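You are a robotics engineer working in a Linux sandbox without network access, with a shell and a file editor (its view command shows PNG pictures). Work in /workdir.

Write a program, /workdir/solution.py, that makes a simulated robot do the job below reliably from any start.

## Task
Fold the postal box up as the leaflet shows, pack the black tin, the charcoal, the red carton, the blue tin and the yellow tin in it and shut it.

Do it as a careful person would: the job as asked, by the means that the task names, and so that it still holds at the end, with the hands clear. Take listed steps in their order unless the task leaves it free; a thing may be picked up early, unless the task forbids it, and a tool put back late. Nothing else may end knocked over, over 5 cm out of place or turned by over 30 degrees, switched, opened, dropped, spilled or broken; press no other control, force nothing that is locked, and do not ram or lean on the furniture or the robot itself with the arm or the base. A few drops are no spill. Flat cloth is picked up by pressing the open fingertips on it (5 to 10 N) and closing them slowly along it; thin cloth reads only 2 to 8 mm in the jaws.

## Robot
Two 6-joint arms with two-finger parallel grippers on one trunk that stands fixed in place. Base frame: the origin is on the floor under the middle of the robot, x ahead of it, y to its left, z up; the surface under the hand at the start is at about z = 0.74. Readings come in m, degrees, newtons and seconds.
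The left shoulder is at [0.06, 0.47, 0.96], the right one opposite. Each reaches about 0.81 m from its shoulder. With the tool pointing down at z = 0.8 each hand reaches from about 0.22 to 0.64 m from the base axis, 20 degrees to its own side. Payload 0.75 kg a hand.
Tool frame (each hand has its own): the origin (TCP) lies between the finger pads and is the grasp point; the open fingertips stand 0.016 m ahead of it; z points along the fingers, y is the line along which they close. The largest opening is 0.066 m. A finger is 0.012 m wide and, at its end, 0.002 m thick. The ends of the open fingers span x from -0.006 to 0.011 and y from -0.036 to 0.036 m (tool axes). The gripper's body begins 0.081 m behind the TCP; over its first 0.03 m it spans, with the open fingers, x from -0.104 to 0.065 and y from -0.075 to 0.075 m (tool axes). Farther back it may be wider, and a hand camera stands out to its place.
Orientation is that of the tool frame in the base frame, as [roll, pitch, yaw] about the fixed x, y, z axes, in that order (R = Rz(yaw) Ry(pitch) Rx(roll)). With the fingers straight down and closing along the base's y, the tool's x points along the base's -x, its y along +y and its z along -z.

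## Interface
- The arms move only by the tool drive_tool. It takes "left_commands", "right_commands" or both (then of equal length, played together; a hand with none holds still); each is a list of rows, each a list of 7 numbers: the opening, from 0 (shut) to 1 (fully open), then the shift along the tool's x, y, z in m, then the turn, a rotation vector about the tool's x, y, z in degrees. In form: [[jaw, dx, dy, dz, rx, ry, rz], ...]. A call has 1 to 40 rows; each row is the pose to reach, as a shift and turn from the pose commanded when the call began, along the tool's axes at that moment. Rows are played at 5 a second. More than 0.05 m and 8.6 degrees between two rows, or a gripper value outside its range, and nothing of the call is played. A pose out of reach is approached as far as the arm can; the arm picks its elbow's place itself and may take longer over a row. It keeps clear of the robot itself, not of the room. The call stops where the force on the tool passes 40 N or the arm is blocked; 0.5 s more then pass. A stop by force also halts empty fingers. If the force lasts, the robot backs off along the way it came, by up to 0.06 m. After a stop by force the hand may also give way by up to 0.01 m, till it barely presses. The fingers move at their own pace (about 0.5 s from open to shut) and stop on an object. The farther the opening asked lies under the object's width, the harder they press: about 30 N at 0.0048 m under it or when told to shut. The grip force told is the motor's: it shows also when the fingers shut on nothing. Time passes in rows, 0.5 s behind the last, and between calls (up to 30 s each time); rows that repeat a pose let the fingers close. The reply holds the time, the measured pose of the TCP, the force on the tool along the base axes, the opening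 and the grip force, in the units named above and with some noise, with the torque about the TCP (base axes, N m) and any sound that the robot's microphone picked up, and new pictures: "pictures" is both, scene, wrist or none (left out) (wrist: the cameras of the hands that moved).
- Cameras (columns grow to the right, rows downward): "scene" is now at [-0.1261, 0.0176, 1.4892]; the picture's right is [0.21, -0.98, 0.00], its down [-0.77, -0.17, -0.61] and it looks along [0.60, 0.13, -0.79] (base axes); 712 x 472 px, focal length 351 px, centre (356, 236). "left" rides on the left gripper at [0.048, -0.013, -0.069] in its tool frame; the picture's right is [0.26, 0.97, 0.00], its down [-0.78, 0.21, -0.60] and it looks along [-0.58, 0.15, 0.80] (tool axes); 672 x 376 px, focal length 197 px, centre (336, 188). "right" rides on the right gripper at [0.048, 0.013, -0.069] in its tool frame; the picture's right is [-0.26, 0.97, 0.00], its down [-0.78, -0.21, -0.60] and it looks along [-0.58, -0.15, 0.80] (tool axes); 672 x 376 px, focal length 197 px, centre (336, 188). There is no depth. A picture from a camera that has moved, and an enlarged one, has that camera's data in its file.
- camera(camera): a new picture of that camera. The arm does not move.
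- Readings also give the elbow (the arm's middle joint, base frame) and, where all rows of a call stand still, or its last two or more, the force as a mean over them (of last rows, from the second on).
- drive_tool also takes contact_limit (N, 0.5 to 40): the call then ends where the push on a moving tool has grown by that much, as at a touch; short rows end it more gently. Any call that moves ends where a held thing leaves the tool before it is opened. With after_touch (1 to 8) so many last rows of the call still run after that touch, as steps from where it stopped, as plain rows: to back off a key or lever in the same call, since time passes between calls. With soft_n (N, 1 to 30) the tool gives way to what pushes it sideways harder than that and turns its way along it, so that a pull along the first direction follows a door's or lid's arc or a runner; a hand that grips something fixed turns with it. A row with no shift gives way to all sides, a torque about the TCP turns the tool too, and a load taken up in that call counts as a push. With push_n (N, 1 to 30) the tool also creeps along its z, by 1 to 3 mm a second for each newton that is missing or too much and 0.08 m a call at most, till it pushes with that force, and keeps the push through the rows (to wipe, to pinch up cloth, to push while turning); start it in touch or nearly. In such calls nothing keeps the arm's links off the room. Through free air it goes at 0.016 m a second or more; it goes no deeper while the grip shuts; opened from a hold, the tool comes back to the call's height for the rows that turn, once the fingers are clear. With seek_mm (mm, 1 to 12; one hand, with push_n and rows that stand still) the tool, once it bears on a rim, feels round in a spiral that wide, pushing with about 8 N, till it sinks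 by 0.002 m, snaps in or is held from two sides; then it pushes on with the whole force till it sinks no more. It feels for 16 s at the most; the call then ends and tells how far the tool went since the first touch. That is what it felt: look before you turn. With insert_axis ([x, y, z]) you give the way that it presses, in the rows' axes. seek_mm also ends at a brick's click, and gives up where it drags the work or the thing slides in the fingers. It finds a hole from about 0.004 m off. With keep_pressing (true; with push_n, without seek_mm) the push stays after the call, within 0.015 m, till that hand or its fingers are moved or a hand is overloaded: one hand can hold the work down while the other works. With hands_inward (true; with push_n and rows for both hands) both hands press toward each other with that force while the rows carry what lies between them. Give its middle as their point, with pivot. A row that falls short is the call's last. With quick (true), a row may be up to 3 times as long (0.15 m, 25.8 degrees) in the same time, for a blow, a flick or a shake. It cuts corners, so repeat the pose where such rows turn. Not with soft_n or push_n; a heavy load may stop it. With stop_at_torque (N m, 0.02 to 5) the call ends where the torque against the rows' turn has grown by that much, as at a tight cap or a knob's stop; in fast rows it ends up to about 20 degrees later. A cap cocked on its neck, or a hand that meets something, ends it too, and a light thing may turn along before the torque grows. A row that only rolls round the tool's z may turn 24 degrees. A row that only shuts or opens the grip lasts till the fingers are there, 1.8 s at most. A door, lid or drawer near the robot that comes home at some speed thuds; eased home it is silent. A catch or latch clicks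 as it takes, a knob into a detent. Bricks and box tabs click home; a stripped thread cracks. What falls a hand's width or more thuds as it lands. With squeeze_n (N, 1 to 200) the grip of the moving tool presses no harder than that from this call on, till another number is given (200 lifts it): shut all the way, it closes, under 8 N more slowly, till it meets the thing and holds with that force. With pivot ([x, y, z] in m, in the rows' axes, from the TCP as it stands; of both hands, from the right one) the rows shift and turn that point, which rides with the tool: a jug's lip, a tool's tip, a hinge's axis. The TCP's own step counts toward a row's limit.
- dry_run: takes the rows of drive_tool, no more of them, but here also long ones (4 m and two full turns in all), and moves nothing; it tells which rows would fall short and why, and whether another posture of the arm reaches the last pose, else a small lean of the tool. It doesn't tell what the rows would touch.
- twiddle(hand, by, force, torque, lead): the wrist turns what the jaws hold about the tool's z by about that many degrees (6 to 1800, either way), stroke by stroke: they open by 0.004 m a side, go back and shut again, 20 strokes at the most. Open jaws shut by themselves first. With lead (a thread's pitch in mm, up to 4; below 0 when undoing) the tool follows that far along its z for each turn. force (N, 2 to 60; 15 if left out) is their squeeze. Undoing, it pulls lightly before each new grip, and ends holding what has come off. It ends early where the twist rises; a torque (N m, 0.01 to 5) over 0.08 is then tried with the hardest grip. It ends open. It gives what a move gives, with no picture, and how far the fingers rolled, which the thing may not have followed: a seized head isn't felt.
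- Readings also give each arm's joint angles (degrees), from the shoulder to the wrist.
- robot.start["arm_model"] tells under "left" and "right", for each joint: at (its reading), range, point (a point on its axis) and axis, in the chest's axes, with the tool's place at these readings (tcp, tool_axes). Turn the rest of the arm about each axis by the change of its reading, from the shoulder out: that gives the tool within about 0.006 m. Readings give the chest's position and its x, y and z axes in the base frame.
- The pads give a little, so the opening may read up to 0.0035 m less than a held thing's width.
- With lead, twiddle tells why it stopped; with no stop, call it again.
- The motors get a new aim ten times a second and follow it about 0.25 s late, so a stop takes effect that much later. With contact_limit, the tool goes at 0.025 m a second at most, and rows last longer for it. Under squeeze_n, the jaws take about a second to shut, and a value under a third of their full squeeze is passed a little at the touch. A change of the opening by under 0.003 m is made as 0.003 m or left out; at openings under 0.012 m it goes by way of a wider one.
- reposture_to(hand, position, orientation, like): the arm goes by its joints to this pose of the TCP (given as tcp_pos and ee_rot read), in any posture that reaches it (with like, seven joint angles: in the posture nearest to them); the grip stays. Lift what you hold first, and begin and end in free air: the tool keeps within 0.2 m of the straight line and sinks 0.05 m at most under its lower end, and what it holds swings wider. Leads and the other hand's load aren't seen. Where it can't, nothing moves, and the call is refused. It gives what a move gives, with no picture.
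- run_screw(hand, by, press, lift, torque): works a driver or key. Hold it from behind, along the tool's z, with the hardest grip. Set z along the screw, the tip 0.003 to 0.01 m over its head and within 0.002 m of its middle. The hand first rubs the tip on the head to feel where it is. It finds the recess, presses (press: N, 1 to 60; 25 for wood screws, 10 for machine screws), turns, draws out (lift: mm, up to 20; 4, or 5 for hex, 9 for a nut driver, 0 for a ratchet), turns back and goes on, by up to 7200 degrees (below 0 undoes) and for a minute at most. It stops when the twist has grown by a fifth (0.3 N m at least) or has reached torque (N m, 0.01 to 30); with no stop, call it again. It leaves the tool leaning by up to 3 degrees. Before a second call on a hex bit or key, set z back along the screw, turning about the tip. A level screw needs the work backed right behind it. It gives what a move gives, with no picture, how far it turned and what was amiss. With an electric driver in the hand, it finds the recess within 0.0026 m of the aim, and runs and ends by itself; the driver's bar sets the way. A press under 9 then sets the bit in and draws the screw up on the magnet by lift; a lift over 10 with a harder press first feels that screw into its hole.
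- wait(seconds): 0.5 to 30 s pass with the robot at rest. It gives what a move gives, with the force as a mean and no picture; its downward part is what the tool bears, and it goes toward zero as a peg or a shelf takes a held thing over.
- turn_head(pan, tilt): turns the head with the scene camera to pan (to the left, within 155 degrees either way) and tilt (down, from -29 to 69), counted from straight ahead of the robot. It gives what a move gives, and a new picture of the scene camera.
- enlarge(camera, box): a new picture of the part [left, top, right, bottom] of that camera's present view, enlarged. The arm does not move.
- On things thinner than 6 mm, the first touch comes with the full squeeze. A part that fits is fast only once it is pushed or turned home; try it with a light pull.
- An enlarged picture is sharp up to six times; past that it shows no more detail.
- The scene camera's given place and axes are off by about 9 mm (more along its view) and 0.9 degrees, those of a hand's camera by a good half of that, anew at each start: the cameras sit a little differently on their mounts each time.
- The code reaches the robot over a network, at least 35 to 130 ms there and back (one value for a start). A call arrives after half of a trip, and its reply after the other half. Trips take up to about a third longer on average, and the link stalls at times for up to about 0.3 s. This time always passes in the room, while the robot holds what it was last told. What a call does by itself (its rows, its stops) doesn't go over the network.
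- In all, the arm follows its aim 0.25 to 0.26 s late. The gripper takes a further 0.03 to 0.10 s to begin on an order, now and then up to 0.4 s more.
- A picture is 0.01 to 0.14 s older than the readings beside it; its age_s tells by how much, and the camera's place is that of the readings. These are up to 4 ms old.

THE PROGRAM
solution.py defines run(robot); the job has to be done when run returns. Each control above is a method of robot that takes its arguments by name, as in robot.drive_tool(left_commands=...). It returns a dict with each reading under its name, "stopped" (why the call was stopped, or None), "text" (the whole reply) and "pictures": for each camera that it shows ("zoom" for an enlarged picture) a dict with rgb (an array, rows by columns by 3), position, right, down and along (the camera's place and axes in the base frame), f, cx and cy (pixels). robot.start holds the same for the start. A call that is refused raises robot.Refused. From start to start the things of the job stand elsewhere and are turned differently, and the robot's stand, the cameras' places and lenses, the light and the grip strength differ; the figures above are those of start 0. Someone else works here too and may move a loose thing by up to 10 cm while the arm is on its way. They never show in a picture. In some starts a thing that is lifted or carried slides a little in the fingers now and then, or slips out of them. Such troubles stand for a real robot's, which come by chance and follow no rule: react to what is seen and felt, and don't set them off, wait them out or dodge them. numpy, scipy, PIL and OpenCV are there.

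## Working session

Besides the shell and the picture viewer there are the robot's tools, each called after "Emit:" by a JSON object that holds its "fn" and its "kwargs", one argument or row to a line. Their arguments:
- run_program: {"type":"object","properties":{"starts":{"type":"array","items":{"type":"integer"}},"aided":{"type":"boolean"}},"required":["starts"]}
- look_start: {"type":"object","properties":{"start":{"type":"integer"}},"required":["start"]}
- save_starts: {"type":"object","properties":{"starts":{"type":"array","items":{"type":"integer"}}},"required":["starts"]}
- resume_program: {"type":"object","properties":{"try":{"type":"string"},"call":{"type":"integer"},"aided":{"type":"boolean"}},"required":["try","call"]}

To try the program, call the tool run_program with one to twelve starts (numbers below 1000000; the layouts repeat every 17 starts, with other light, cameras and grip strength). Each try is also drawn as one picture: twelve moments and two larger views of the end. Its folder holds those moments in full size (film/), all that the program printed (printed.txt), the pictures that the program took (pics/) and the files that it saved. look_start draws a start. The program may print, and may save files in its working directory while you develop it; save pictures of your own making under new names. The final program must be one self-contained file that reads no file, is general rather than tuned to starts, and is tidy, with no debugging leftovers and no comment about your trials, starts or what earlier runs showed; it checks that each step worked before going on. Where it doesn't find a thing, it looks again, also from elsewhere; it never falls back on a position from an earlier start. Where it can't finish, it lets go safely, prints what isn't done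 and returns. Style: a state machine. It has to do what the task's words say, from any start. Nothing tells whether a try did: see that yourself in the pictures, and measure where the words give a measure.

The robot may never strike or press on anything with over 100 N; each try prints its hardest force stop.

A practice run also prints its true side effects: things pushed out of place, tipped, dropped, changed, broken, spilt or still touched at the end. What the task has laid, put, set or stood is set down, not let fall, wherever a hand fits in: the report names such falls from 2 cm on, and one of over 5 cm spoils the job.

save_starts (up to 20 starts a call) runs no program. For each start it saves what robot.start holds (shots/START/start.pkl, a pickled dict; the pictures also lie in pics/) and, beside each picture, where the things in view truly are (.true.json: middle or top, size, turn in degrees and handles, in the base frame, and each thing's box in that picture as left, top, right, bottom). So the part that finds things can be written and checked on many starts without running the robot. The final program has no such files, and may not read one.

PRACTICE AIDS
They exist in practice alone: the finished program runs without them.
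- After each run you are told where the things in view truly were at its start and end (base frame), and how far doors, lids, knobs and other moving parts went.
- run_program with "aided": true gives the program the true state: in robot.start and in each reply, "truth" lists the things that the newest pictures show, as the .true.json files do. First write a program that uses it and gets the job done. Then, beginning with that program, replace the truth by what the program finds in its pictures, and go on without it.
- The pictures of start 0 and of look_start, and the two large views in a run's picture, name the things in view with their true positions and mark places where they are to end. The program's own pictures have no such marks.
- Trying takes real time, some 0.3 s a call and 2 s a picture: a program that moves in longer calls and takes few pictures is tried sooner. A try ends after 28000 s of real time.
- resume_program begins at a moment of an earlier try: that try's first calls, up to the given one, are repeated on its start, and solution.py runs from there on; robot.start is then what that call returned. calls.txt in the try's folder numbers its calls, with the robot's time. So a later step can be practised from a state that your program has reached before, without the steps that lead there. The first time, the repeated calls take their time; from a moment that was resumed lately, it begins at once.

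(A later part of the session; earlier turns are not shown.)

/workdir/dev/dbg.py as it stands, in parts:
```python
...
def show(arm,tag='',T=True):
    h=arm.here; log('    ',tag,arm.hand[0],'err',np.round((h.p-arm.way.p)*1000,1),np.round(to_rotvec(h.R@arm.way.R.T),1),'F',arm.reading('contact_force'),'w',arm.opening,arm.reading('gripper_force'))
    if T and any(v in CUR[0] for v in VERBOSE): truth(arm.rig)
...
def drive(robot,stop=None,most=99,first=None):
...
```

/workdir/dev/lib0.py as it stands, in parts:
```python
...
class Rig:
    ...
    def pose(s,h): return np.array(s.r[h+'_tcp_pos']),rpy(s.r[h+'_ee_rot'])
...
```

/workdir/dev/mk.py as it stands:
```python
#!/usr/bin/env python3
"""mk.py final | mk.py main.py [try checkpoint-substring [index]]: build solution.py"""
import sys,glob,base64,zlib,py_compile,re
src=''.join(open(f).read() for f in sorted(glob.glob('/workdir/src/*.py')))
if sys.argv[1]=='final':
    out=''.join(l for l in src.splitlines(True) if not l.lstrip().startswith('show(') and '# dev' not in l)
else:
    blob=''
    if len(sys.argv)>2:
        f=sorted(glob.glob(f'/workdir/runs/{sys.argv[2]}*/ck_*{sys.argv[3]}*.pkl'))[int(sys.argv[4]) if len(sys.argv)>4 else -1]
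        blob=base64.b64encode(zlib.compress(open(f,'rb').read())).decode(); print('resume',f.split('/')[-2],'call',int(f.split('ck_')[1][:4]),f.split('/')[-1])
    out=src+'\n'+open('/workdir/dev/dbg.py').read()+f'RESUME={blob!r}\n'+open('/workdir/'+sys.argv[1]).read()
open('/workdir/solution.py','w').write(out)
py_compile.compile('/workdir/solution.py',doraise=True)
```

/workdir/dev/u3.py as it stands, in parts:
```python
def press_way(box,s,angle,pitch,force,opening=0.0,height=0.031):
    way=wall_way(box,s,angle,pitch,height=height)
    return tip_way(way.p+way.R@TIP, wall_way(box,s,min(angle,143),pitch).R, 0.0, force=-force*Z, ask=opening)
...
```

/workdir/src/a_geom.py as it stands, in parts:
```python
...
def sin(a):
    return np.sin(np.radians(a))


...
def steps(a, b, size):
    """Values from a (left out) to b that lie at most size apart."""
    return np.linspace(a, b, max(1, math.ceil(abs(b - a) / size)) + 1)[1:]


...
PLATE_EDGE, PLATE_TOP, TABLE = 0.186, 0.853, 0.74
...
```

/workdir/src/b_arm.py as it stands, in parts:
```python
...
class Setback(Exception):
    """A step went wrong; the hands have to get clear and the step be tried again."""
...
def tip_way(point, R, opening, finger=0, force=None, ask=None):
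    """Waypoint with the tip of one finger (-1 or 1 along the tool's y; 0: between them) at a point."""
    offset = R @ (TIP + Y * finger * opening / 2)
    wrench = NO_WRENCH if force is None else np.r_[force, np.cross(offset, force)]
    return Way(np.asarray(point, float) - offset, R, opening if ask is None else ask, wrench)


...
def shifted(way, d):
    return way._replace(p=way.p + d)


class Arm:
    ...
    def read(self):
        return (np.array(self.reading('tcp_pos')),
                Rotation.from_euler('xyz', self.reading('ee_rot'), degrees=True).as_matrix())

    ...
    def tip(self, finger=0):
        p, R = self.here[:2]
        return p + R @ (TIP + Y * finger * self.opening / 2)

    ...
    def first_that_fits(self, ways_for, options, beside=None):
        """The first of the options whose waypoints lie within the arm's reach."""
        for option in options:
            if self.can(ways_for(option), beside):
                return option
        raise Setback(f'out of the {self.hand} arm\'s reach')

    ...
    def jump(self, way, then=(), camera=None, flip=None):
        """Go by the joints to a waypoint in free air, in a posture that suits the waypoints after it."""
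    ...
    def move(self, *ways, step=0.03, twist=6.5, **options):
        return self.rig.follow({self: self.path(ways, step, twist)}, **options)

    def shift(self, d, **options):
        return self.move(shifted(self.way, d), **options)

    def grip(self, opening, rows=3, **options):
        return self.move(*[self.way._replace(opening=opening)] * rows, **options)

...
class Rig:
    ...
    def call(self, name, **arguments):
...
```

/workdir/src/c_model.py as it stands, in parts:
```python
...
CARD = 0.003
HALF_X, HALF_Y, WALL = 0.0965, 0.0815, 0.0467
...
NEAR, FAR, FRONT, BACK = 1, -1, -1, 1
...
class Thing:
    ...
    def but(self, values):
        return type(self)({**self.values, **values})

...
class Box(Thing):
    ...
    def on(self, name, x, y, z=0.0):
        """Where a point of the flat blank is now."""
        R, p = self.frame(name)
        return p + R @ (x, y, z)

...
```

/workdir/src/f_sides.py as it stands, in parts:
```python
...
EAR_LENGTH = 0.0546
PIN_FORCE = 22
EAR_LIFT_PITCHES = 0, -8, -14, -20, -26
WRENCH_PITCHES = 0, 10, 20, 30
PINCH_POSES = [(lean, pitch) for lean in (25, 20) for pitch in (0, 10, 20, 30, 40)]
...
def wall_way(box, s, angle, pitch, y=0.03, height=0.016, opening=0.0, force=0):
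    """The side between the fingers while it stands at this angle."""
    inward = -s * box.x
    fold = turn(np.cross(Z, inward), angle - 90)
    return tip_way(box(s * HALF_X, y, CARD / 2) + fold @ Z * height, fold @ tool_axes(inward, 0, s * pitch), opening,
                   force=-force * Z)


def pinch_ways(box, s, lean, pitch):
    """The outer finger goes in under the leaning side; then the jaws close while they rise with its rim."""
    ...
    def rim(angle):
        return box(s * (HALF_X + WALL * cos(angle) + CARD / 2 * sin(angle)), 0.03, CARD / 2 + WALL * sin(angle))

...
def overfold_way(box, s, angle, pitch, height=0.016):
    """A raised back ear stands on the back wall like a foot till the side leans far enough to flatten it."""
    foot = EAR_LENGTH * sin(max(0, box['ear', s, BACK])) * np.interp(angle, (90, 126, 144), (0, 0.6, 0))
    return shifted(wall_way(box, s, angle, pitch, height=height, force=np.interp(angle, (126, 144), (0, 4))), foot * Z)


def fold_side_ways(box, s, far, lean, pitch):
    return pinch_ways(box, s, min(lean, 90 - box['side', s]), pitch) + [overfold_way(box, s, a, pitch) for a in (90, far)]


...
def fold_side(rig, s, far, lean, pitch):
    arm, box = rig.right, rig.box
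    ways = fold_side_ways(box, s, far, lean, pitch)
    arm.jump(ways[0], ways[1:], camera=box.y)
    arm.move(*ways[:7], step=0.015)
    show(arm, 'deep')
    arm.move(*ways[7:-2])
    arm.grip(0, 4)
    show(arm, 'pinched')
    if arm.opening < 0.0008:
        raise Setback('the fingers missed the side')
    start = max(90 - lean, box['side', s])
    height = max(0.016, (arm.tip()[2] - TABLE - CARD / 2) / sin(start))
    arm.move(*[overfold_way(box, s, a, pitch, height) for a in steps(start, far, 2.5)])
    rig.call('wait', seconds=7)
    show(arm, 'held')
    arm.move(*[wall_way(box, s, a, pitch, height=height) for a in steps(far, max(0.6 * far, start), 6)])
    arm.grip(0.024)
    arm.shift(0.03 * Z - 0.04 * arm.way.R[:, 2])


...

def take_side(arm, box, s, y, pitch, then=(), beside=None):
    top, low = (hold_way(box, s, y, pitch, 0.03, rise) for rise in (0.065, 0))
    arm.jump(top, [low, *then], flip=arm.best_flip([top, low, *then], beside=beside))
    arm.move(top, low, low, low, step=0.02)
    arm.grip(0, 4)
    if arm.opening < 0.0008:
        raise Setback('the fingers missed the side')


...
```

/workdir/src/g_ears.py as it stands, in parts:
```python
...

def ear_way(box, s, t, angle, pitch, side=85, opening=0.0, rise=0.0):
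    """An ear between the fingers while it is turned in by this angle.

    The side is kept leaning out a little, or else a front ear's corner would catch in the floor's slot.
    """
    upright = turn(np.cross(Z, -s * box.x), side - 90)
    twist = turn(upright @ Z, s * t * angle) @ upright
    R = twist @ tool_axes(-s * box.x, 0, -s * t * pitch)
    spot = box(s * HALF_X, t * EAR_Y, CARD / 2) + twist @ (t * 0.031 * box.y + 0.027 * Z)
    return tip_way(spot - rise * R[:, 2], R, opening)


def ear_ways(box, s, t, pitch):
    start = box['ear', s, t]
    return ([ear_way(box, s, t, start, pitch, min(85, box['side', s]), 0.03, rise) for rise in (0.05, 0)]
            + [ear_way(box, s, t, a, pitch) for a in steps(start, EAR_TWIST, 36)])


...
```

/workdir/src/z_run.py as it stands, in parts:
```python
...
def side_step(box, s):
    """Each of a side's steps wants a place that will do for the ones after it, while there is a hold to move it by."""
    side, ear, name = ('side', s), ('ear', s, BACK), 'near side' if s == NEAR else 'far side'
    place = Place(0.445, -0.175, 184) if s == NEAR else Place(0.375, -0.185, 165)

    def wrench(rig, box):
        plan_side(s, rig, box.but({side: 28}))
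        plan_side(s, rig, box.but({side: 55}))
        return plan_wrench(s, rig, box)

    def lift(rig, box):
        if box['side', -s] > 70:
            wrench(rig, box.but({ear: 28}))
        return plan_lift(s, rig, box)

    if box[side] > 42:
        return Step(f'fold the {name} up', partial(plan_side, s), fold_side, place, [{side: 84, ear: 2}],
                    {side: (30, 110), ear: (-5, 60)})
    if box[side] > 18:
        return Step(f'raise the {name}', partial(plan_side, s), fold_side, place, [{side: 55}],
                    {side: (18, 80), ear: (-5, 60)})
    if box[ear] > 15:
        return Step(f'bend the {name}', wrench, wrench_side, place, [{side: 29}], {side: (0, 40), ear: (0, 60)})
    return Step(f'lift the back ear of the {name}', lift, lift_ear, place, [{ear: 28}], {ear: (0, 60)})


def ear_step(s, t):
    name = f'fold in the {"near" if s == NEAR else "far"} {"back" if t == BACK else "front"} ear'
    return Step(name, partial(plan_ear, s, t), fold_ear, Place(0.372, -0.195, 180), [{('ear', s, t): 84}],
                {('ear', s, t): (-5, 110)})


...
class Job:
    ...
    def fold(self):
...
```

Emit:
{"fn": "resume_program", "kwargs": {
  "try": "077_start34",
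  "call": 136,
  "aided": true
}}

```text
start 34: the program ran to its end; ended at 265 s after 56 calls; force stops 0; side effects: none; picture: runs/081_start34/film.png
truly, at the start (base frame, m): postal box middle [0.397, -0.122, 0.741], turned 153.0 degrees; black tin middle [0.518, 0.158, 0.758], turned -79.0 degrees; postal box inside top [0.397, -0.123, 0.743], turned 153.0 degrees; charcoal middle [0.443, 0.153, 0.758], turned -87.0 degrees; red carton middle [0.378, 0.149, 0.757], turned -93.0 degrees; blue tin middle [0.311, 0.18, 0.758], turned -86.0 degrees; yellow tin middle [0.286, 0.108, 0.758], turned -86.0 degrees; postal box right side middle [0.289, -0.068, 0.741], turned to 0.0 degrees (shut 90.0, open 0.0); order board middle [0.398, 0.15, 0.744], turned -86.0 degrees; picture ledge middle [0.455, 0.272, 0.748], turned 0.0 degrees; postal box right back ear middle [0.243, -0.162, 0.741], turned to 0.0 degrees (shut 90.0, open 0.0); postal box right front ear middle [0.338, 0.028, 0.741], turned to -0.0 degrees (shut 90.0, open 0.0); top rail middle [0.3, 0.35, 0.746], turned -90.0 degrees; easel upright middle [0.456, 0.363, 0.749], turned -90.0 degrees; postal box back wall middle [0.35, -0.216, 0.741], turned to -0.0 degrees (shut 90.0, open 0.0); postal box front wall middle [0.445, -0.027, 0.741], turned to -0.0 degrees (shut 90.0, open 0.0)
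truly, at the end (base frame, m): postal box middle [0.397, -0.124, 0.742], turned 154.0 degrees; black tin middle [0.518, 0.159, 0.758], turned -79.0 degrees; postal box inside top [0.397, -0.126, 0.743], turned 154.0 degrees; charcoal middle [0.443, 0.154, 0.758], turned -87.0 degrees; red carton middle [0.378, 0.149, 0.757], turned -93.0 degrees; blue tin middle [0.311, 0.181, 0.758], turned -86.0 degrees; yellow tin middle [0.286, 0.109, 0.758], turned -86.0 degrees; postal box left side middle [0.487, -0.167, 0.766], turned to 83.0 degrees (shut 90.0, open 0.0); postal box left back ear middle [0.442, -0.263, 0.765], turned to -3.0 degrees (shut 90.0, open 0.0); postal box left front ear middle [0.534, -0.071, 0.765], turned to -0.8 degrees (shut 90.0, open 0.0); postal box back wall middle [0.351, -0.219, 0.742], turned to -0.1 degrees (shut 90.0, open 0.0); postal box front wall middle [0.443, -0.029, 0.742], turned to 0.4 degrees (shut 90.0, open 0.0); postal box wall top middle [0.455, -0.004, 0.742], turned to 0.0 degrees (shut 90.0, open 0.0); postal box left lid wing middle [0.405, -0.361, 0.742], turned to 0.0 degrees (shut 90.0, open 0.0); ledge peg middle [0.284, 0.49, 0.747], turned -90.0 degrees; postal box lid middle [0.307, -0.31, 0.741], turned to 0.1 degrees (shut 90.0, open 0.0)
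truly, parts that move: postal box right side turns from 90 (shut) to 0 (open) degrees: 0 at the start, 0 to 1.1 on the way, 1.1 at the end; postal box right back ear turns from 90 (shut) to 0 (open) degrees: 0 at the start, 0 to 0 on the way, 0 at the end; postal box right front ear turns from 90 (shut) to 0 (open) degrees: -0 at the start, -0 to -0 on the way, -0 at the end; postal box back wall turns from 90 (shut) to 0 (open) degrees: -0 at the start, -0.9 to 0.3 on the way, -0.1 at the end; postal box front wall turns from 90 (shut) to 0 (open) degrees: -0 at the start, -0 to 0.8 on the way, 0.4 at the end; postal box left side turns from 90 (shut) to 0 (open) degrees: 54.8 at the start, 54.4 to 140.8 on the way, 83 at the end; postal box left back ear turns from 90 (shut) to 0 (open) degrees: 27.9 at the start, -15.4 to 27.9 on the way, -3 at the end; postal box left front ear turns from 90 (shut) to 0 (open) degrees: 0.2 at the start, -13 to 0.2 on the way, -0.8 at the end
```

```bash
cd /workdir; cut -c1-200 runs/081*/log.txt
```

```text
fold the far side up
-1 145 25 0
0.016
   [143] TRUE 144 [0.394, -0.118, 0.741] 153 tilt 0 sideF=140.8 earFb=-15.4 earFf=-13.0
   [146] TRUE    FREE [0.396, -0.12, 0.742] 154 tilt 0 sideF=83.0 earFb=-3.1
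   [150] TRUE at 76 [0.396, -0.12, 0.741] 154 tilt 0 sideF=75.5 earFb=-3.1
   [153] TRUE    FREE [0.398, -0.12, 0.741] 154 tilt 0 sideF=79.8 earFb=-3.1
   [157] TRUE at 70 [0.398, -0.121, 0.742] 154 tilt 0 sideF=69.9 earFb=-3.1
   [160] TRUE    FREE [0.399, -0.12, 0.742] 154 tilt 0 sideF=79.6 earFb=-3.1
   [164] TRUE at 62 [0.398, -0.121, 0.742] 154 tilt 0 sideF=61.8 earFb=-3.1
   [167] TRUE    FREE [0.399, -0.12, 0.742] 154 tilt 0 sideF=79.7 earFb=-3.1
   [171] TRUE at 95 [0.398, -0.119, 0.742] 154 tilt 1 sideF=94.0 earFb=-3.0
   [174] TRUE    FREE [0.395, -0.121, 0.742] 154 tilt 0 sideF=83.0 earFb=-3.0
   [178] TRUE at 105 [0.397, -0.121, 0.742] 154 tilt 0 sideF=104.5 earFb=-3.0
   [181] TRUE    FREE [0.395, -0.122, 0.742] 154 tilt 0 sideF=83.0 earFb=-3.0
   [185] TRUE at 115 [0.396, -0.122, 0.742] 154 tilt 0 sideF=114.1 earFb=-3.0
   [188] TRUE    FREE [0.396, -0.123, 0.742] 154 tilt 0 sideF=83.0 earFb=-3.0
   [192] TRUE  [0.397, -0.124, 0.742] 154 tilt 0 sideF=83.0 earFb=-3.0
```

```bash
cd /workdir
python3 - <<'E'
import re
p='src/f_sides.py'; s=open(p).read()
old=s[s.index("def fold_side_ways"):s.index("def take_side")]
new='''def press_way(box, s, angle, pitch, ask=0.0):
    """The side pinched near its rim. Where the hand can lean no farther, the outer fingertip presses the side on."""
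    spot = box.but({('side', s): angle}).on(('side', s), s * (HALF_X + 0.031), 0.03, -CARD / 2)
    gap = np.interp(angle, (LOWEST_LEAN, 152), (CARD, 0.009))
    return tip_way(spot, wall_way(box, s, min(angle, LOWEST_LEAN), pitch).R, gap, -1,
                   -np.interp(angle, (135, OVERFOLD), (0, 16)) * Z, gap if angle > LOWEST_LEAN else ask)


def fold_side_ways(box, s, far, lean, pitch):
    return pinch_ways(box, s, min(lean, 90 - box['side', s]), pitch) + [overfold_way(box, s, a, pitch) for a in (90, far)]


def plan_side(s, rig, box):
    """A side that lies low can only be pinched near its rim, which is enough to raise it for a second, deep pinch."""
    far = LOWEST_LEAN if box['side', s] > 42 else 98

    def ways(pose):
        return fold_side_ways(box, s, far, *pose) + [press_way(box, s, OVERFOLD, pose[1])] * (far == LOWEST_LEAN)

    return s, far, *rig.right.first_that_fits(ways, PINCH_POSES)


def fold_side(rig, s, far, lean, pitch):
    arm, box = rig.right, rig.box
    ways = fold_side_ways(box, s, far, lean, pitch)
    arm.jump(ways[0], ways[1:], camera=box.y)
    arm.move(*ways[:7], step=0.015)
    show(arm, 'deep')
    arm.move(*ways[7:-2])
    pinch(arm, 'side')
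    start = max(90 - lean, box['side', s])
    height = max(0.016, (arm.tip()[2] - TABLE - CARD / 2) / sin(start))
    arm.move(*[overfold_way(box, s, a, pitch, height) for a in steps(start, far, 2.5)])
    rig.call('wait', seconds=2 if far == LOWEST_LEAN else 7)
    show(arm, 'held')
    arm.move(*[wall_way(box, s, a, pitch, height=height) for a in steps(far, max(0.56 * far, start), 6)])
    if far == LOWEST_LEAN:
        press_side(arm, box, s, pitch)
    arm.grip(0.024)
    arm.shift(0.03 * Z - 0.04 * arm.way.R[:, 2])


def press_side(arm, box, s, pitch):
    """Card keeps three fifths of a fold. A side that leans out holds its ears too high for the front wall's top."""
    arm.grip(0.02)
    arm.move(*[wall_way(box, s, 80, pitch, height=0.031, opening=0.02)] * 3)
    pinch(arm, 'side')
    arm.move(*[press_way(box, s, a, pitch) for a in (*steps(80, 135, 5), *steps(135, OVERFOLD, 1.25))])
    arm.rig.call('wait', seconds=7)
    show(arm, 'pressed')
    arm.move(*[press_way(box, s, a, pitch) for a in (*steps(OVERFOLD, 135, 3), *steps(135, 91, 6))])


def hold_way(box, s, y, pitch, opening=0.0, rise=0.0, force=0):
    """A standing side between the fingers."""
    way = wall_way(box, s, 90, pitch, y, 0.018, opening, force)
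    return shifted(way, -rise * way.R[:, 2])


def pinch(arm, what):
    arm.grip(0, 4)
    if arm.opening < 0.0008:
        raise Setback(f'the fingers missed the {what}')


'''
s=s.replace(old,new)
s=s.replace('''    arm.grip(0, 4)
    if arm.opening < 0.0008:
        raise Setback('the fingers missed the side')


def leave_side''','''    pinch(arm, 'side')


def leave_side''')
s=s.replace("PIN_FORCE = 22\n","PIN_FORCE = 22\nLOWEST_LEAN, OVERFOLD = 143, 155\n")
open(p,'w').write(s)
p='src/g_ears.py'; s=open(p).read()
s=s.replace('''    arm.grip(0, 4)
    if arm.opening < 0.0008:
        raise Setback('the fingers missed the ear')
''','''    pinch(arm, 'ear')
''')
s=s.replace("def ear_way(box, s, t, angle, pitch, side=85, opening=0.0, rise=0.0):","def ear_way(box, s, t, angle, pitch, opening=0.0, rise=0.0):").replace("side - 90)","-5)").replace("pitch, min(85, box['side', s]), 0.03, rise)","pitch, 0.03, rise)")
open(p,'w').write(s)
p='src/z_run.py'; s=open(p).read()
s=s.replace("[{side: 84, ear: 2}],\n                    {side: (30, 110), ear: (-5, 60)})","[{side: 89, ear: -8, ('ear', s, FRONT): -15}],\n                    {side: (30, 110), ear: (-30, 60)})")
s=s.replace("{('ear', s, t): (-5, 110)}","{('ear', s, t): (-30, 110)}")
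open(p,'w').write(s)
E
cat src/e_sight.py; grep -n "opening < 0.0008" src/*
```

```text
class Sight:
    """The head's camera, set right by the flat blank, and the tracking of the box with it."""

    def __init__(self, rig):
        self.rig, self.pose, self.grey, self.whole = rig, (None, None), GREY, None

    def turn_to(self, pan, tilt):
        picture = self.rig.call('turn_head', pan=pan, tilt=tilt)['pictures']['scene']
        self.pose, self.grey = (None, None), table_colour(picture)
        self.whole = View(picture, self.grey)

    def wide(self):
        return View(self.rig.call('camera', camera='scene')['pictures']['scene'], self.grey, *self.pose)

    def close_up(self, points, margin):
        """An enlarged view that holds these points."""
        whole = self.whole if self.pose[0] is None else self.whole.seen_from(*self.pose)
        uv = whole.project(points)
        size = np.array(whole.rgb.shape[1::-1])
        half = size * min(0.5, ((np.ptp(uv, axis=0) / 2 + margin) / size).max())
        middle = np.clip((uv.min(axis=0) + uv.max(axis=0)) / 2, half, size - half)
        reply = self.rig.call('enlarge', camera='scene', box=[int(v) for v in (*(middle - half), *(middle + half))])
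        return View(reply['pictures']['zoom'], self.grey, *self.pose)

    def view_of(self, *boxes):
        return self.close_up(np.vstack([box.place(name, PANELS[name].outline) for box in boxes for name in PANELS]), 14)

    def read_box(self, likeness, box, loose):
        """Fit the box to a view; loose gives the range of each crease that may have turned."""
        view, lying = likeness.view, {'x': 0.02, 'y': 0.02, 'yaw': 5}
        box, _ = fit_box([view], box, lying, (20, 14, 9, 6, 4, 3))
        if loose:
            box = best_angles(likeness, box, loose)
        folded = [name for name in PANELS if name in loose or abs(box[name]) > 3]
        return fit_box([view], box, {**lying, **dict.fromkeys(folded, 2)}, (5, 4, 3, 2, 2))[0]

    def best_reading(self, guesses, loose):
        """The box as it best explains a close view, from several guesses; and the share of its outline that fits."""
        least = {name: low for name, (low, _) in loose.items()}
        likeness = Likeness(self.view_of(*guesses, guesses[0].but(least)), guesses[0])
        found = max((self.read_box(likeness, guess, loose) for guess in guesses), key=likeness)
        return likeness.view.agreement(found), found

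    def survey(self, guesses, loose):
        """Find the box again, starting from how it may be; the likeliest guess comes first."""
        fit, found = self.best_reading(guesses, loose)
        if fit < 0.55:
            wide = self.wide()
            moved = [find(wide, guess, guess['yaw'] + np.arange(-60, 61, 4))[1] for guess in guesses]
            fit, found = max((fit, found), self.best_reading(moved, loose), key=lambda reading: reading[0])
        if fit < 0.45:
            raise Setback('lost sight of the box')
        self.rig.box = found
        return found

    def read_good(self, view, good, span):
        """The good in a view, at most about `span` from where it is expected; None if it is not to be seen."""
        view = view.looking_for(good.kind.colour)
        for _ in range(3):
            _, found = find(view, good, [good['yaw']] if good.round else good['yaw'] + np.arange(-90, 90, 10), span)
            level = self.rig.level_under(found)
            found = found.but(dict(zip('xyz', view.eye + (found.centre - view.eye) * (level - view.eye[2])
                                       / (found['z'] - view.eye[2]))))
            found, _ = fit_box([view], found, {'x': 0.01, 'y': 0.01, 'yaw': 8}, (8, 5, 3, 2, 2))
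            if view.agreement(found) > 0.33:
                return found
            cv2.fillConvexPoly(view.mask, cv2.convexHull(view.project(found.pieces()[0]).astype(np.int32)), 0)
        return None

    def view_round(self, centre, span):
        return self.close_up(centre + span * np.array([X + Y, X - Y, -X + Y, -X - Y]), 0)

    def find_good(self, good):
        """Look for a good where it was, then farther and farther round."""
        for span in (0.12, 0.22, 0.4):
            found = self.read_good(self.view_round(good.centre, span), good, 1.5 * span)
            if found is not None:
                self.rig.goods[good.name] = found
                return found
        raise Setback(f'the {good.name} is not to be seen')

    def map_table(self):
        """Find the goods, the ones of a rare colour first, and all else that stands round the flat blank."""
        rig, wide = self.rig, self.wide()
        middle = next(iter(rig.goods.values()), None) or max(
            (find(wide.looking_for(GOODS[name].colour), Good({'name': name, 'x': 0.42, 'y': 0.12, 'yaw': 180}),
                  range(90, 270, 10), 0.6) for name in ('charcoal', 'red carton')), key=lambda pair: pair[0])[1]
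        view = self.view_round(middle.centre, 0.22)
        for name in GOODS:
            good = Good({'name': name, 'x': middle['x'], 'y': middle['y'], 'z': BOARD, 'yaw': 180})
            rig.goods[name] = self.read_good(view, good, 0.35) or self.find_good(good)
        rig.table = Table(wide, rig.box, rig.goods.values())

    def set_by(self, view, box):
        view = fit_camera(view, box, (30, 22, 16, 12, 8, 5, 3, 2, 2, 2))
        self.pose, self.rig.box = (view.eye, view.R), box

    def find_blank(self):
        flat = Box({'x': 0.4, 'y': -0.15, 'yaw': 0})
        for pan, tilt in ((-8, 55), (-25, 50), (10, 50)):
            self.turn_to(pan, tilt)
            score, box = find(self.whole, flat, range(0, 360, 4))
            if score > 0.45:
                view = self.view_of(box)
                box, _ = fit_box([view], box, {'x': 0.02, 'y': 0.02, 'yaw': 5}, (20, 14, 10, 8))
                self.set_by(view, box)
                return self.survey([box], {})
        raise Setback('found no flat box')

    def calibration_ways(self, arm, box, count):
        """Varied poses from which the hand's camera looks at the blank."""
        picture = self.rig.call('camera', camera=arm.hand)['pictures'][arm.hand]
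        gaze = arm.read()[1].T @ picture['along']
        dice, ways = np.random.default_rng(0), []
        span, aim = ((-0.15, 0.2), box(0, 0.03)) if arm.hand == 'right' else ((-0.36, 0.05), box(0, -0.08))
        for _ in range(20000):
            spot = box(*dice.uniform((-0.14, span[0], 0.06), (0.14, span[1], 0.13)))
            heading, side = (turn(Z, a) @ X for a in dice.uniform(0, 360, 2))
            way = tip_way(spot, turn(side, dice.uniform(0, 45)) @ tool_axes(heading), OPEN)
            ray = way.R @ gaze
            if (ray[2] < -0.6 and np.linalg.norm(spot - ray * (spot[2] + 0.06 - TABLE) / ray[2] - aim) < 0.14
                    and self.rig.room(way.p + HAND_POINTS @ way.R.T).min() > 0.03 and arm.strain([way], np.eye(3)) < -4):
                ways.append(way)
                if len(ways) == count:
                    break
        return sorted(ways, key=lambda way: arm.joints_for(way, None, np.eye(3))[5])

    def calibrate(self, arm, count):
        """Learn from the flat blank how far an arm is from its readings. The right arm also sets the head's camera."""
        box, shots, first = self.rig.box, [], arm is self.rig.right
        for way in self.calibration_ways(arm, box, count):
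            with suppress(Setback):
                arm.jump(way, flip=np.eye(3))
                self.rig.call('wait', seconds=0.5)
                picture = self.rig.call('camera', camera=arm.hand)['pictures'][arm.hand]
                shots.append((arm.joints, picture))
        arm.park()
        view = self.view_of(box)
        if len(shots) < 6 or np.linalg.norm(self.read_box(Likeness(view, box), box, {}).centre - box.centre) > 0.002:
            raise Setback('the box was moved while the arm was being measured')
        errors, box, agreements = fit_arm(arm, shots, box, first)
        print('agree', np.round(agreements, 2))  # dev
        if np.median(agreements) < 0.6:
            raise Setback(f'the {arm.hand} hand\'s pictures do not agree')
        arm.errors = errors
        if first:
            self.set_by(view, box)
src/f_sides.py:200:    if arm.opening < 0.0008:
src/i_lid.py:140:    if right.opening < 0.0008:
```

```bash
cd /workdir; cat src/d_see.py
```

```text
# ------------------------------------------------------------------- seeing

GREY, BRIGHT = 128, 165
CARD_ON_TABLE = np.array([1.48, 1.27, 0.98])


class View:
    """A picture with its camera. R holds the picture's right, its down and the way it looks.

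    Colours are scaled so that the table, given as `grey`, comes out a neutral GREY.
    `mask` marks the stuff that is looked for, card at first; `clear` marks what is not the robot.
    """

    def __init__(self, picture, grey=GREY, eye=None, R=None):
        self.eye = np.array(picture['position'], float) if eye is None else eye
        self.R = camera_axes(picture) if R is None else R
        self.f, self.middle = picture['f'], np.array([picture['cx'], picture['cy']]) - 0.5
        self.rgb = (np.asarray(picture['rgb']) * (GREY / np.asarray(grey))).astype(np.float32)
        self.smooth = cv2.GaussianBlur(self.rgb, (0, 0), 0.7)
        r, g, b = cv2.split(self.smooth + 6)
        warm = (r > 1.2 * b) & (r > 1.03 * g) & (r < 1.45 * g) & (g > 1.08 * b)
        dark = (r < 0.3 * BRIGHT).astype(np.uint8)
        robot = cv2.dilate(cv2.morphologyEx(dark, cv2.MORPH_OPEN, np.ones((7, 7), np.uint8)), np.ones((5, 5), np.uint8))
        self.mask = (warm & (robot == 0)).astype(np.float32)
        self.clear = self.free = 1 - robot.astype(np.float32)

    def looking_for(self, colour):
        view = copy.copy(self)
        mask = cv2.morphologyEx(colour(*cv2.split(self.smooth + 6)).astype(np.uint8), cv2.MORPH_CLOSE, np.ones((3, 3)))
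        for contour in cv2.findContours(mask, cv2.RETR_EXTERNAL, cv2.CHAIN_APPROX_SIMPLE)[0]:
            if cv2.minEnclosingCircle(contour)[1] < 0.06 * self.f:
                cv2.fillConvexPoly(mask, cv2.convexHull(contour), 1)
        view.mask = mask.astype(np.float32)
        view.clear, view.free = 1 - view.mask, np.ones_like(view.mask)
        return view

    def seen_from(self, eye, R):
        view = copy.copy(self)
        view.eye, view.R = eye, R
        return view

    def project(self, points):
        d = (points - self.eye) @ self.R
        return self.middle + self.f * d[..., :2] / np.maximum(d[..., 2:], 0.01)

    def on_level(self, pixels, z):
        """Where the rays through these pixels meet a level plane."""
        d = (np.asarray(pixels, float) - self.middle) / self.f
        d = np.concatenate([d, np.ones_like(d[..., :1])], axis=-1) @ self.R.T
        return self.eye + d * (z - self.eye[2]) / d[..., 2:]

    def sample(self, image, pixels):
        u, v = np.moveaxis(pixels.astype(np.float32), -1, 0)
        return cv2.remap(image, u, v, cv2.INTER_LINEAR)

    def edge_profiles(self, box, edges, reach):
        """For each outline point: its pixel, the normal there, and how much the colour steps along that normal."""
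        points = np.vstack([box.place(name, p) for name, (p, n) in edges.items()])
        normals = np.vstack([n @ box.frame(name)[0].T for name, (p, n) in edges.items()])
        tangents = np.vstack([np.cross(n, Z) @ box.frame(name)[0].T for name, (p, n) in edges.items()])
        uv = self.project(points)
        along = self.project(points + 0.0012 * tangents) - uv
        across = along[:, ::-1] * (1, -1) / (np.linalg.norm(along, axis=1, keepdims=True) + 1e-9)
        across *= np.sign(((self.project(points + 0.001 * normals) - uv) * across).sum(axis=1, keepdims=True) + 1e-9)
        line = uv[:, None] + across[:, None] * np.arange(-reach - 3, reach + 4)[:, None]
        colour = sum(self.sample(self.smooth, line + k * along[:, None]) for k in (-1, 0, 1)) / 3
        change = colour[:, 4:-2] - colour[:, 2:-4]
        step = np.hypot(0.6 * change[..., 1], 1.2 * (change[..., 0] - 1.2 * change[..., 2])) / BRIGHT
        inside = self.sample(self.mask, line)[:, :-6] * self.sample(self.clear, line)[:, 6:]
        in_picture = ((line > 1) & (line < np.array(self.rgb.shape[1::-1]) - 2)).all(axis=2)
        return uv, across, step * inside * in_picture[:, :-6] * in_picture[:, 6:]

    def match(self, box, edges, reach):
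        """The nearest strong edge to each outline point: its pixel, its normal and how far to trust it."""
        uv, across, step = self.edge_profiles(box, edges, reach + 1)
        offsets = np.arange(-reach - 1, reach + 2)
        peak = (step >= np.roll(step, 1, axis=1)) & (step >= np.roll(step, -1, axis=1))
        k = (np.sqrt(step) * peak * np.exp(-(offsets / (1.3 * reach)) ** 2))[:, 1:-1].argmax(axis=1) + 1
        a, b, c = (step[np.arange(len(k)), k + i] for i in (-1, 0, 1))
        found = offsets[k] + np.clip((c - a) / (2 * (2 * b - a - c) + 1e-6), -0.5, 0.5)
        return uv + across * found[:, None], across, np.clip((b - 0.04) / 0.08, 0, 1)

    def agreement(self, box):
        """The share of the outline that lies on an edge, of the part that the robot doesn't hide."""
        edges = box.edges(self.eye)
        if not edges:
            return 0.0
        uv, _, step = self.edge_profiles(box, edges, 1)
        return np.clip((step.max(axis=1) - 0.04) / 0.08, 0, 1).sum() / (self.sample(self.free, uv[None]).sum() + 5)

    def outline(self, box, edges):
        return self.project(np.vstack([box.place(name, p) for name, (p, n) in edges.items()]))


def align(scene_for, x, spread, reaches):
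    """Fit parameters so that outlines fall on the pictures' edges.

    scene_for(x) gives the box and the views; spread is how far each parameter may stray.
    Returns the parameters and the share of the outline that lies on an edge.
    """
    x0, x, spread = np.array(x, float), np.array(x, float), np.array(spread, float)
    share = 0.0
    for reach in reaches:
        box, views = scene_for(x)
        edges = [box.edges(view.eye) for view in views]
        target, across, trust = (np.concatenate(m) for m in
                                 zip(*(view.match(box, e, reach) for view, e in zip(views, edges))))

        def misses(x):
            box, views = scene_for(x)
            return ((np.vstack([view.outline(box, e) for view, e in zip(views, edges)]) - target) * across).sum(axis=1)

        r = misses(x)
        J = np.column_stack([(misses(x + 0.01 * spread * d) - r) / 0.01 for d in np.eye(len(x))])
        d = np.zeros(len(x))
        for scale in np.maximum(reach * np.array([0.6, 0.4, 0.25, 0.2, 0.15]), 0.6):
            w = trust / (1 + ((r + J @ d) / scale) ** 2) ** 2 / (3 * scale) ** 2
            d = np.linalg.solve(J.T @ (w[:, None] * J) + np.eye(len(x)), -J.T @ (w * r) - (x - x0) / spread)
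        x = x + d * spread
        share = (trust * (np.abs(r + J @ d) < 1.2)).mean()
    return x, share


GRID = 0.004
GRID_X, GRID_Y = np.arange(0.10, 0.85, GRID), np.arange(-0.80, 0.50, GRID)


def plan_of(view, image, z=TABLE):
    """An image of the view as seen from straight above; rows run along x, columns along y."""
    x, y = np.meshgrid(GRID_X, GRID_Y, indexing='ij')
    return view.sample(image, view.project(np.stack([x, y, np.full_like(x, z)], axis=-1)))


def table_colour(picture):
    """The colour of the table in a wide picture: the least warm of what covers much of it."""
    view = View(picture)
    colours = plan_of(view, view.smooth)[np.ix_((GRID_X > 0.3) & (GRID_X < 0.52), (GRID_Y > -0.5) & (GRID_Y < 0.3))]
    colours = colours[(colours.min(axis=2) > 55) & (colours.max(axis=2) < 245)]
    ranked = colours[np.argsort(colours[:, 0] / colours[:, 2])]
    return np.median(ranked[len(ranked) // 20:len(ranked) // 4], axis=0) if len(ranked) > 100 else GREY


def card_colour(pictures, box):
    """The colour of the flat blank in close pictures of it."""
    spots = np.array([[box(x, y) for x in np.linspace(-0.07, 0.07, 10) for y in np.linspace(-0.14, 0.26, 30)]])
    colours = np.vstack([view.sample(view.smooth, view.project(spots))[0] for view in map(View, pictures)])
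    return np.median(colours[colours.min(axis=1) > 55], axis=0)


def shadow(thing, eye, corner, shape):
    """Mask of the table's cells that a thing hides from the eye, in a grid that begins at this corner."""
    mask = np.zeros(shape, np.uint8)
    for points in thing.pieces():
        rays = points - eye
        cells = ((eye + rays * (TABLE - eye[2]) / rays[:, 2:])[:, :2] - corner) / GRID
        cv2.fillConvexPoly(mask, cv2.convexHull(np.round(cells[:, ::-1] * 16).astype(np.int32)), 1, shift=4)
    return mask


def find(view, thing, yaws, range_=9.0):
    """How well the best patch of a thing's colour and shape fits, and the thing there. Far patches count less."""
    half, margin = (90, 13) if isinstance(thing, Box) else (22, 7)
    plan, best = cv2.copyMakeBorder(plan_of(view, view.mask), *[half] * 4, cv2.BORDER_CONSTANT), (-1, thing)
    where = 1 / (1 + (np.hypot(GRID_X[:, None] - thing['x'], GRID_Y - thing['y']) / range_) ** 2)
    for yaw in yaws:
        shape = shadow(thing.but({'yaw': yaw}), view.eye, thing.centre[:2] - half * GRID, (2 * half + 1,) * 2)
        ring = cv2.dilate(shape, np.ones((margin, margin), np.uint8)) - shape
        pattern = (shape / shape.sum() - 0.8 * ring / ring.sum()).astype(np.float32)
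        _, score, _, (j, i) = cv2.minMaxLoc(cv2.matchTemplate(plan, pattern, cv2.TM_CCORR) * where)
        if score > best[0]:
            best = score, thing.but({'x': GRID_X[i], 'y': GRID_Y[j], 'yaw': yaw})
    return best


class Table:
    """The table's near edge and a map of how high the things on it may stand, made while the blank is flat."""

    LOW, HIGH, LEAFLET_SLOPE, PLATE_HIDES = 0.012, 0.055, 5, 0.244

    def __init__(self, view, blank, goods):
        plan = plan_of(view, view.smooth) + 4
        r, g, b = cv2.split(np.log(plan / GREY))
        borders = cv2.Canny(np.clip(110 * np.log(plan / BRIGHT) + 200, 0, 255).astype(np.uint8), 35, 60, L2gradient=True)
        plain = (-0.35 < r - b) & (r - b < 0.21) & (np.abs(r - g) < 0.13) & (g > -1) & (borders == 0)
        plain = cv2.morphologyEx(plain.astype(np.uint8), cv2.MORPH_OPEN, np.ones((3, 3), np.uint8))
        plain |= cv2.dilate(shadow(blank, view.eye, (GRID_X[0], GRID_Y[0]), plain.shape), np.ones((5, 5), np.uint8))
        plain[GRID_X < self.PLATE_HIDES] = 0
        _, parts, sizes, _ = cv2.connectedComponentsWithStats(plain, connectivity=4)
        wide = (sizes[:, cv2.CC_STAT_AREA] > 800) & (GRID_X[sizes[:, cv2.CC_STAT_TOP]] < 0.45)
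        free = (wide[parts] & (parts > 0)).astype(np.uint8)
        ahead = free[:, (GRID_Y > -0.45) & (GRID_Y < 0.2) & free.any(axis=0)]
        self.edge = np.median(GRID_X[ahead.argmax(axis=0)]) - GRID
        free = cv2.morphologyEx(free, cv2.MORPH_CLOSE, np.ones((3, 3), np.uint8), iterations=2)
        free[GRID_X < self.edge + 0.015] = 1
        self.apart, depth = (GRID * cv2.distanceTransform(m, cv2.DIST_L2, 5) for m in (free, 1 - free))
        self.height = np.full(free.shape, self.HIGH)
        for good in goods:
            self.height[np.hypot(GRID_X[:, None] - good['x'], GRID_Y - good['y']) < 0.125] = self.LOW
        behind = GRID_X > max(good['x'] for good in goods) + 0.055
        self.height[behind] = np.clip(self.LEAFLET_SLOPE * depth[behind], self.HIGH, 0.31)

    @staticmethod
    def cells(points):
        return tuple(np.clip(np.round((points[..., k] - axis[0]) / GRID).astype(int), 0, len(axis) - 1)
                     for k, axis in enumerate((GRID_X, GRID_Y)))

    def gap(self, points, picking=False):
        """How far each point is from what stands on the table; for picking, the goods' board is left out."""
        apart, height = self.apart[self.cells(points)], self.height[self.cells(points)]
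        above = np.where(picking & (height == self.LOW), 1.0, points[:, 2] - TABLE - height)
        return np.where(apart > 0, np.maximum(apart - GRID / 2, above), above)


class Likeness:
    """Scores how well a box, drawn at half size, explains a view's outline and its sharp edges.

    Some folds look alike from the head, so those of the expected box have a head start.
    """

    def __init__(self, view, expected):
        self.view, self.expected = view, expected
        self.card = cv2.resize(view.mask, None, fx=0.5, fy=0.5, interpolation=cv2.INTER_AREA)
        small = cv2.resize(view.smooth, None, fx=0.5, fy=0.5, interpolation=cv2.INTER_AREA)
        shade = np.clip(110 * np.log((small + 15) / BRIGHT) + 200, 0, 255).astype(np.uint8)
        self.edges = (cv2.Canny(shade, 55, 90, L2gradient=True) > 0) & (cv2.dilate(self.card, np.ones((3, 3))) > 0.5)
        rows, columns = np.indices(self.card.shape, np.float32)
        self.rays = np.dstack([(2 * np.dstack([columns, rows]) + 0.5 - view.middle) / view.f, np.ones_like(rows)])

    def draw(self, box):
        """Which panel each pixel shows, counted from 1."""
        view, size = self.view, np.array(self.card.shape[::-1])
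        labels, nearest = np.zeros(self.card.shape, np.uint8), np.full(self.card.shape, 9.0)
        for label, (name, panel) in enumerate(PANELS.items(), 1):
            R, p = box.frame(name)
            corners = box.place(name, np.vstack([panel.outline + Z * CARD / 2, panel.outline - Z * CARD / 2]))
            uv, depths = (view.project(corners) - 0.5) / 2, (corners - view.eye) @ view.R[:, 2]
            low, high = (np.clip(v, 0, size).astype(int) for v in (uv.min(axis=0), uv.max(axis=0) + 2))
            if (high > low).all():
                part = np.s_[low[1]:high[1], low[0]:high[0]]
                mask = np.zeros_like(labels[part])
                cv2.fillConvexPoly(mask, cv2.convexHull(np.round((uv - low) * 16).astype(np.int32)), 1, shift=4)
                depth = (p - view.eye) @ R[:, 2] / (self.rays[part] @ (view.R.T @ R[:, 2]) + 1e-9)
                depth = np.clip(depth, depths.min(), depths.max())
                shown = (mask > 0) & (depth < nearest[part])
                labels[part][shown], nearest[part][shown] = label, depth[shown]
        return labels

    def __call__(self, box):
        labels = self.draw(box)
        borders = cv2.morphologyEx(labels, cv2.MORPH_GRADIENT, np.ones((2, 2), np.uint8)) > 0
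        near = cv2.morphologyEx(labels, cv2.MORPH_GRADIENT, np.ones((4, 4), np.uint8)) > 0
        surprise = min(50, 2 * sum(abs(box[name] - self.expected[name]) for name in PANELS))
        return (self.edges & near).sum() - 0.25 * borders.sum() - 0.15 * np.abs((labels > 0) - self.card).sum() - surprise


def best_angles(likeness, box, ranges):
    """The box with the creases named in ranges at the angles that look most like the view."""
    scores = {}
    low, high = np.array(list(ranges.values()), float).T
    expected = np.clip([box[name] for name in ranges], low, high)

    def score(angles):
        key = tuple(np.round(angles, 1))
        if key not in scores:
            scores[key] = likeness(box.but(dict(zip(ranges, key))))
        return scores[key]

    def climb(angles):
        moves = [np.array(m) for m in itertools.product((0, -1, 1), repeat=len(angles)) if np.abs(m).sum() <= 2]
        for size in (8, 4, 4, 2, 2, 1):
            angles = max((np.clip(angles + size * m, low, high) for m in moves), key=score)
        return angles

    count = min(30, round(150 ** (1 / len(ranges))))
    grid = sorted(itertools.product(*np.linspace(low, high, count).T), key=lambda a: -score(np.array(a)))
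    return box.but(dict(zip(ranges, max((climb(np.array(a)) for a in [expected, *grid[:3]]), key=score))))


def fit_box(views, box, spreads, reaches):
    """The box with the values named in spreads fitted to the views, and the share of its outline that fits."""
    def scene_for(x):
        return box.but(dict(zip(spreads, x))), views
    x, share = align(scene_for, [box[name] for name in spreads], list(spreads.values()), reaches)
    return scene_for(x)[0], share


def fit_camera(view, box, reaches):
    """The view with its camera moved to where the box looks as it does in the picture."""
    def scene_for(x):
        return box, [view.seen_from(view.eye + x[:3], from_rotvec(x[3:]) @ view.R)]
    return scene_for(align(scene_for, np.zeros(6), [0.012] * 3 + [1] * 3, reaches)[0])[1][0]


def fit_arm(arm, shots, box, loose):
    """The arm's errors from pictures of the flat blank, as (joints, picture); loose lets the blank move too."""
    grey = card_colour([picture for _, picture in shots], box) / CARD_ON_TABLE
    views = [View(picture, grey) for _, picture in shots]
    n = len(arm.errors)

    def scene_for(x):
        return (box.but(dict(zip(('x', 'y', 'yaw'), x[n:]))),
                [view.seen_from(*arm.camera_pose(q, picture, x[:n])) for view, (q, picture) in zip(views, shots)])

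    start = [*np.zeros(n), box['x'], box['y'], box['yaw']]
    spread = [*arm.ERROR_SPREAD, *np.array([0.02, 0.02, 1.0]) * (1 if loose else 1e-3)]
    x, _ = align(scene_for, start, spread, (45, 35, 28, 20, 14, 10, 7, 5, 3, 2, 2))
    box, views = scene_for(x)
    return x[:n], box, [view.agreement(box) for view in views]
```

```bash
cd /workdir; cat dev/t2.py; cat dev/simall.sh; cat dev/sim.py | head -60; cat > dev/t3.py <<'E'
def run(robot):
    VERBOSE.update({'inner wall','side up'})
    drive(robot,most=2)
E
python3 dev/mk.py dev/t3.py; time bash dev/simall.sh 0 4 8 9 2>&1 | tail -30
```

```text
def run(robot):
    VERBOSE.update(['pack','shut']); drive(robot,most=2)
cd /workdir; A=(${@:-0 1 2 4 5 6 7 8 9 10 11 12 13 14 15 16}); printf "%s\n" "${A[@]}" | timeout 560 xargs -P2 -n1 python3 dev/sim.py 2>&1 | sort -n | sed -E 's/<side /</g; s/ 0s>/>/g; s/0\././g; s/(lbeo[nf]s|b[nf]s|r[nf]s) //g'
exec(open('/workdir/dev/fake.py').read())
def moved(rig,goal):
    for n,g in rig.goods.items():
        if rig.box.holds(g):
            x,y,z=goal(*rig.box.local(g.centre)); rig.goods[n]=g.but({'x':x,'y':y,'z':z,'yaw':g['yaw']+goal['yaw']-rig.box['yaw']})
    rig.box=goal
def sim(s):
    job=fake_job(s); rig=job.rig; job.sight.find_good=lambda g:g; out=[]; T0=time.time()
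    for _ in range(60):
        t0=time.time(); st=job.decide()
        if st is None: out.append('DONE'); break
        if st=='check_goods':
            try: st=job.check_goods()
            except Setback as e: out.append(f'STUCK {e}'); break
        step=job.step; plan=None if st=='move_box' else job.plan_for(step); nm=''.join(w[0] for w in step.name.split() if w!='the')
        if plan is None:
            try: goal,move,*how=choose_place(rig,step.place,step.plan)
            except Setback as e: out.append(f'STUCK at {step.name}: {e} ({time.time()-t0:.0f}s)'); break
            out.append(f"<{move.__name__[-4:]} {goal['x']:.3f} {goal['y']:.3f} {goal['yaw']:.0f} {time.time()-t0:.0f}s>"); moved(rig,goal); continue
        out.append(nm)
        if st=='pack': rig.goods[plan[0].good.name]=plan[1].good; t,u=plan; out[-1]+=f'({int(t.flip[0,0]<0)},{t.pitch},{t.offset*1000:.0f},{t.lean}/{u.lean})'
        else: rig.box=rig.box.but(step.outcomes[0]); job.seatings+=step is SEAT_STEP
    print(s,f'edge {rig.table.edge:.3f} {time.time()-T0:.0f}s',' '.join(out),flush=True)
for s in sys.argv[1:]: sim(int(s))
0 edge .240 4s ffsu <.443 -.164 180 1s> fnsu finbe finfe <.368 -.180 180> fifbe fiffe ffwu <.393 -.108 180> fiwd pth fbwu finw <.380 -.124 162> fifw <.393 -.132 174 1s> ffi pth <.355 -.044 186> pbt(0,10,0,0/0) pc(0,20,0,0/-5) prc(0,10,0,0/0) pbt(0,0,0,0/0) pyt(0,0,0,0/0) sl DONE
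4 edge .248 2s fnsu <.380 -.188 168> ffsu finbe finfe fifbe fiffe ffwu <.393 -.108 180> fiwd pth fbwu finw fifw ffi pth <.355 -.068 186> pbt(0,20,0,0/0) pc(0,20,0,0/-5) prc(0,10,0,0/0) pbt(0,0,0,0/0) pyt(0,0,0,0/0) sl DONE
8 edge .300 4s <_ear .443 -.204 180> fnsu <.405 -.212 174> ffsu finbe finfe fifbe fiffe ffwu <.405 -.132 174 1s> fiwd pth fbwu finw fifw ffi pth <.380 -.100 180> pbt(0,30,18,-6/-6) pc(0,30,18,-6/-11) prc(1,30,10,8/8) pbt(0,14,0,0/0) pyt(0,8,0,0/0) <.405 -.108 180> sl DONE
9 edge .240 5s ffsu <.443 -.220 186> fnsu finbe finfe <.368 -.228 180> fifbe fiffe ffwu <.405 -.148 168 3s> fiwd pth fbwu finw fifw ffi pth <.355 -.124 186> pbt(1,30,10,-6/-6) pc(0,25,24,-6/-11) prc(1,30,10,8/8) pbt(0,14,0,0/0) pyt(0,8,0,0/0) sl DONE
real	0m9.931s
user	0m16.427s
sys	0m0.284s
```

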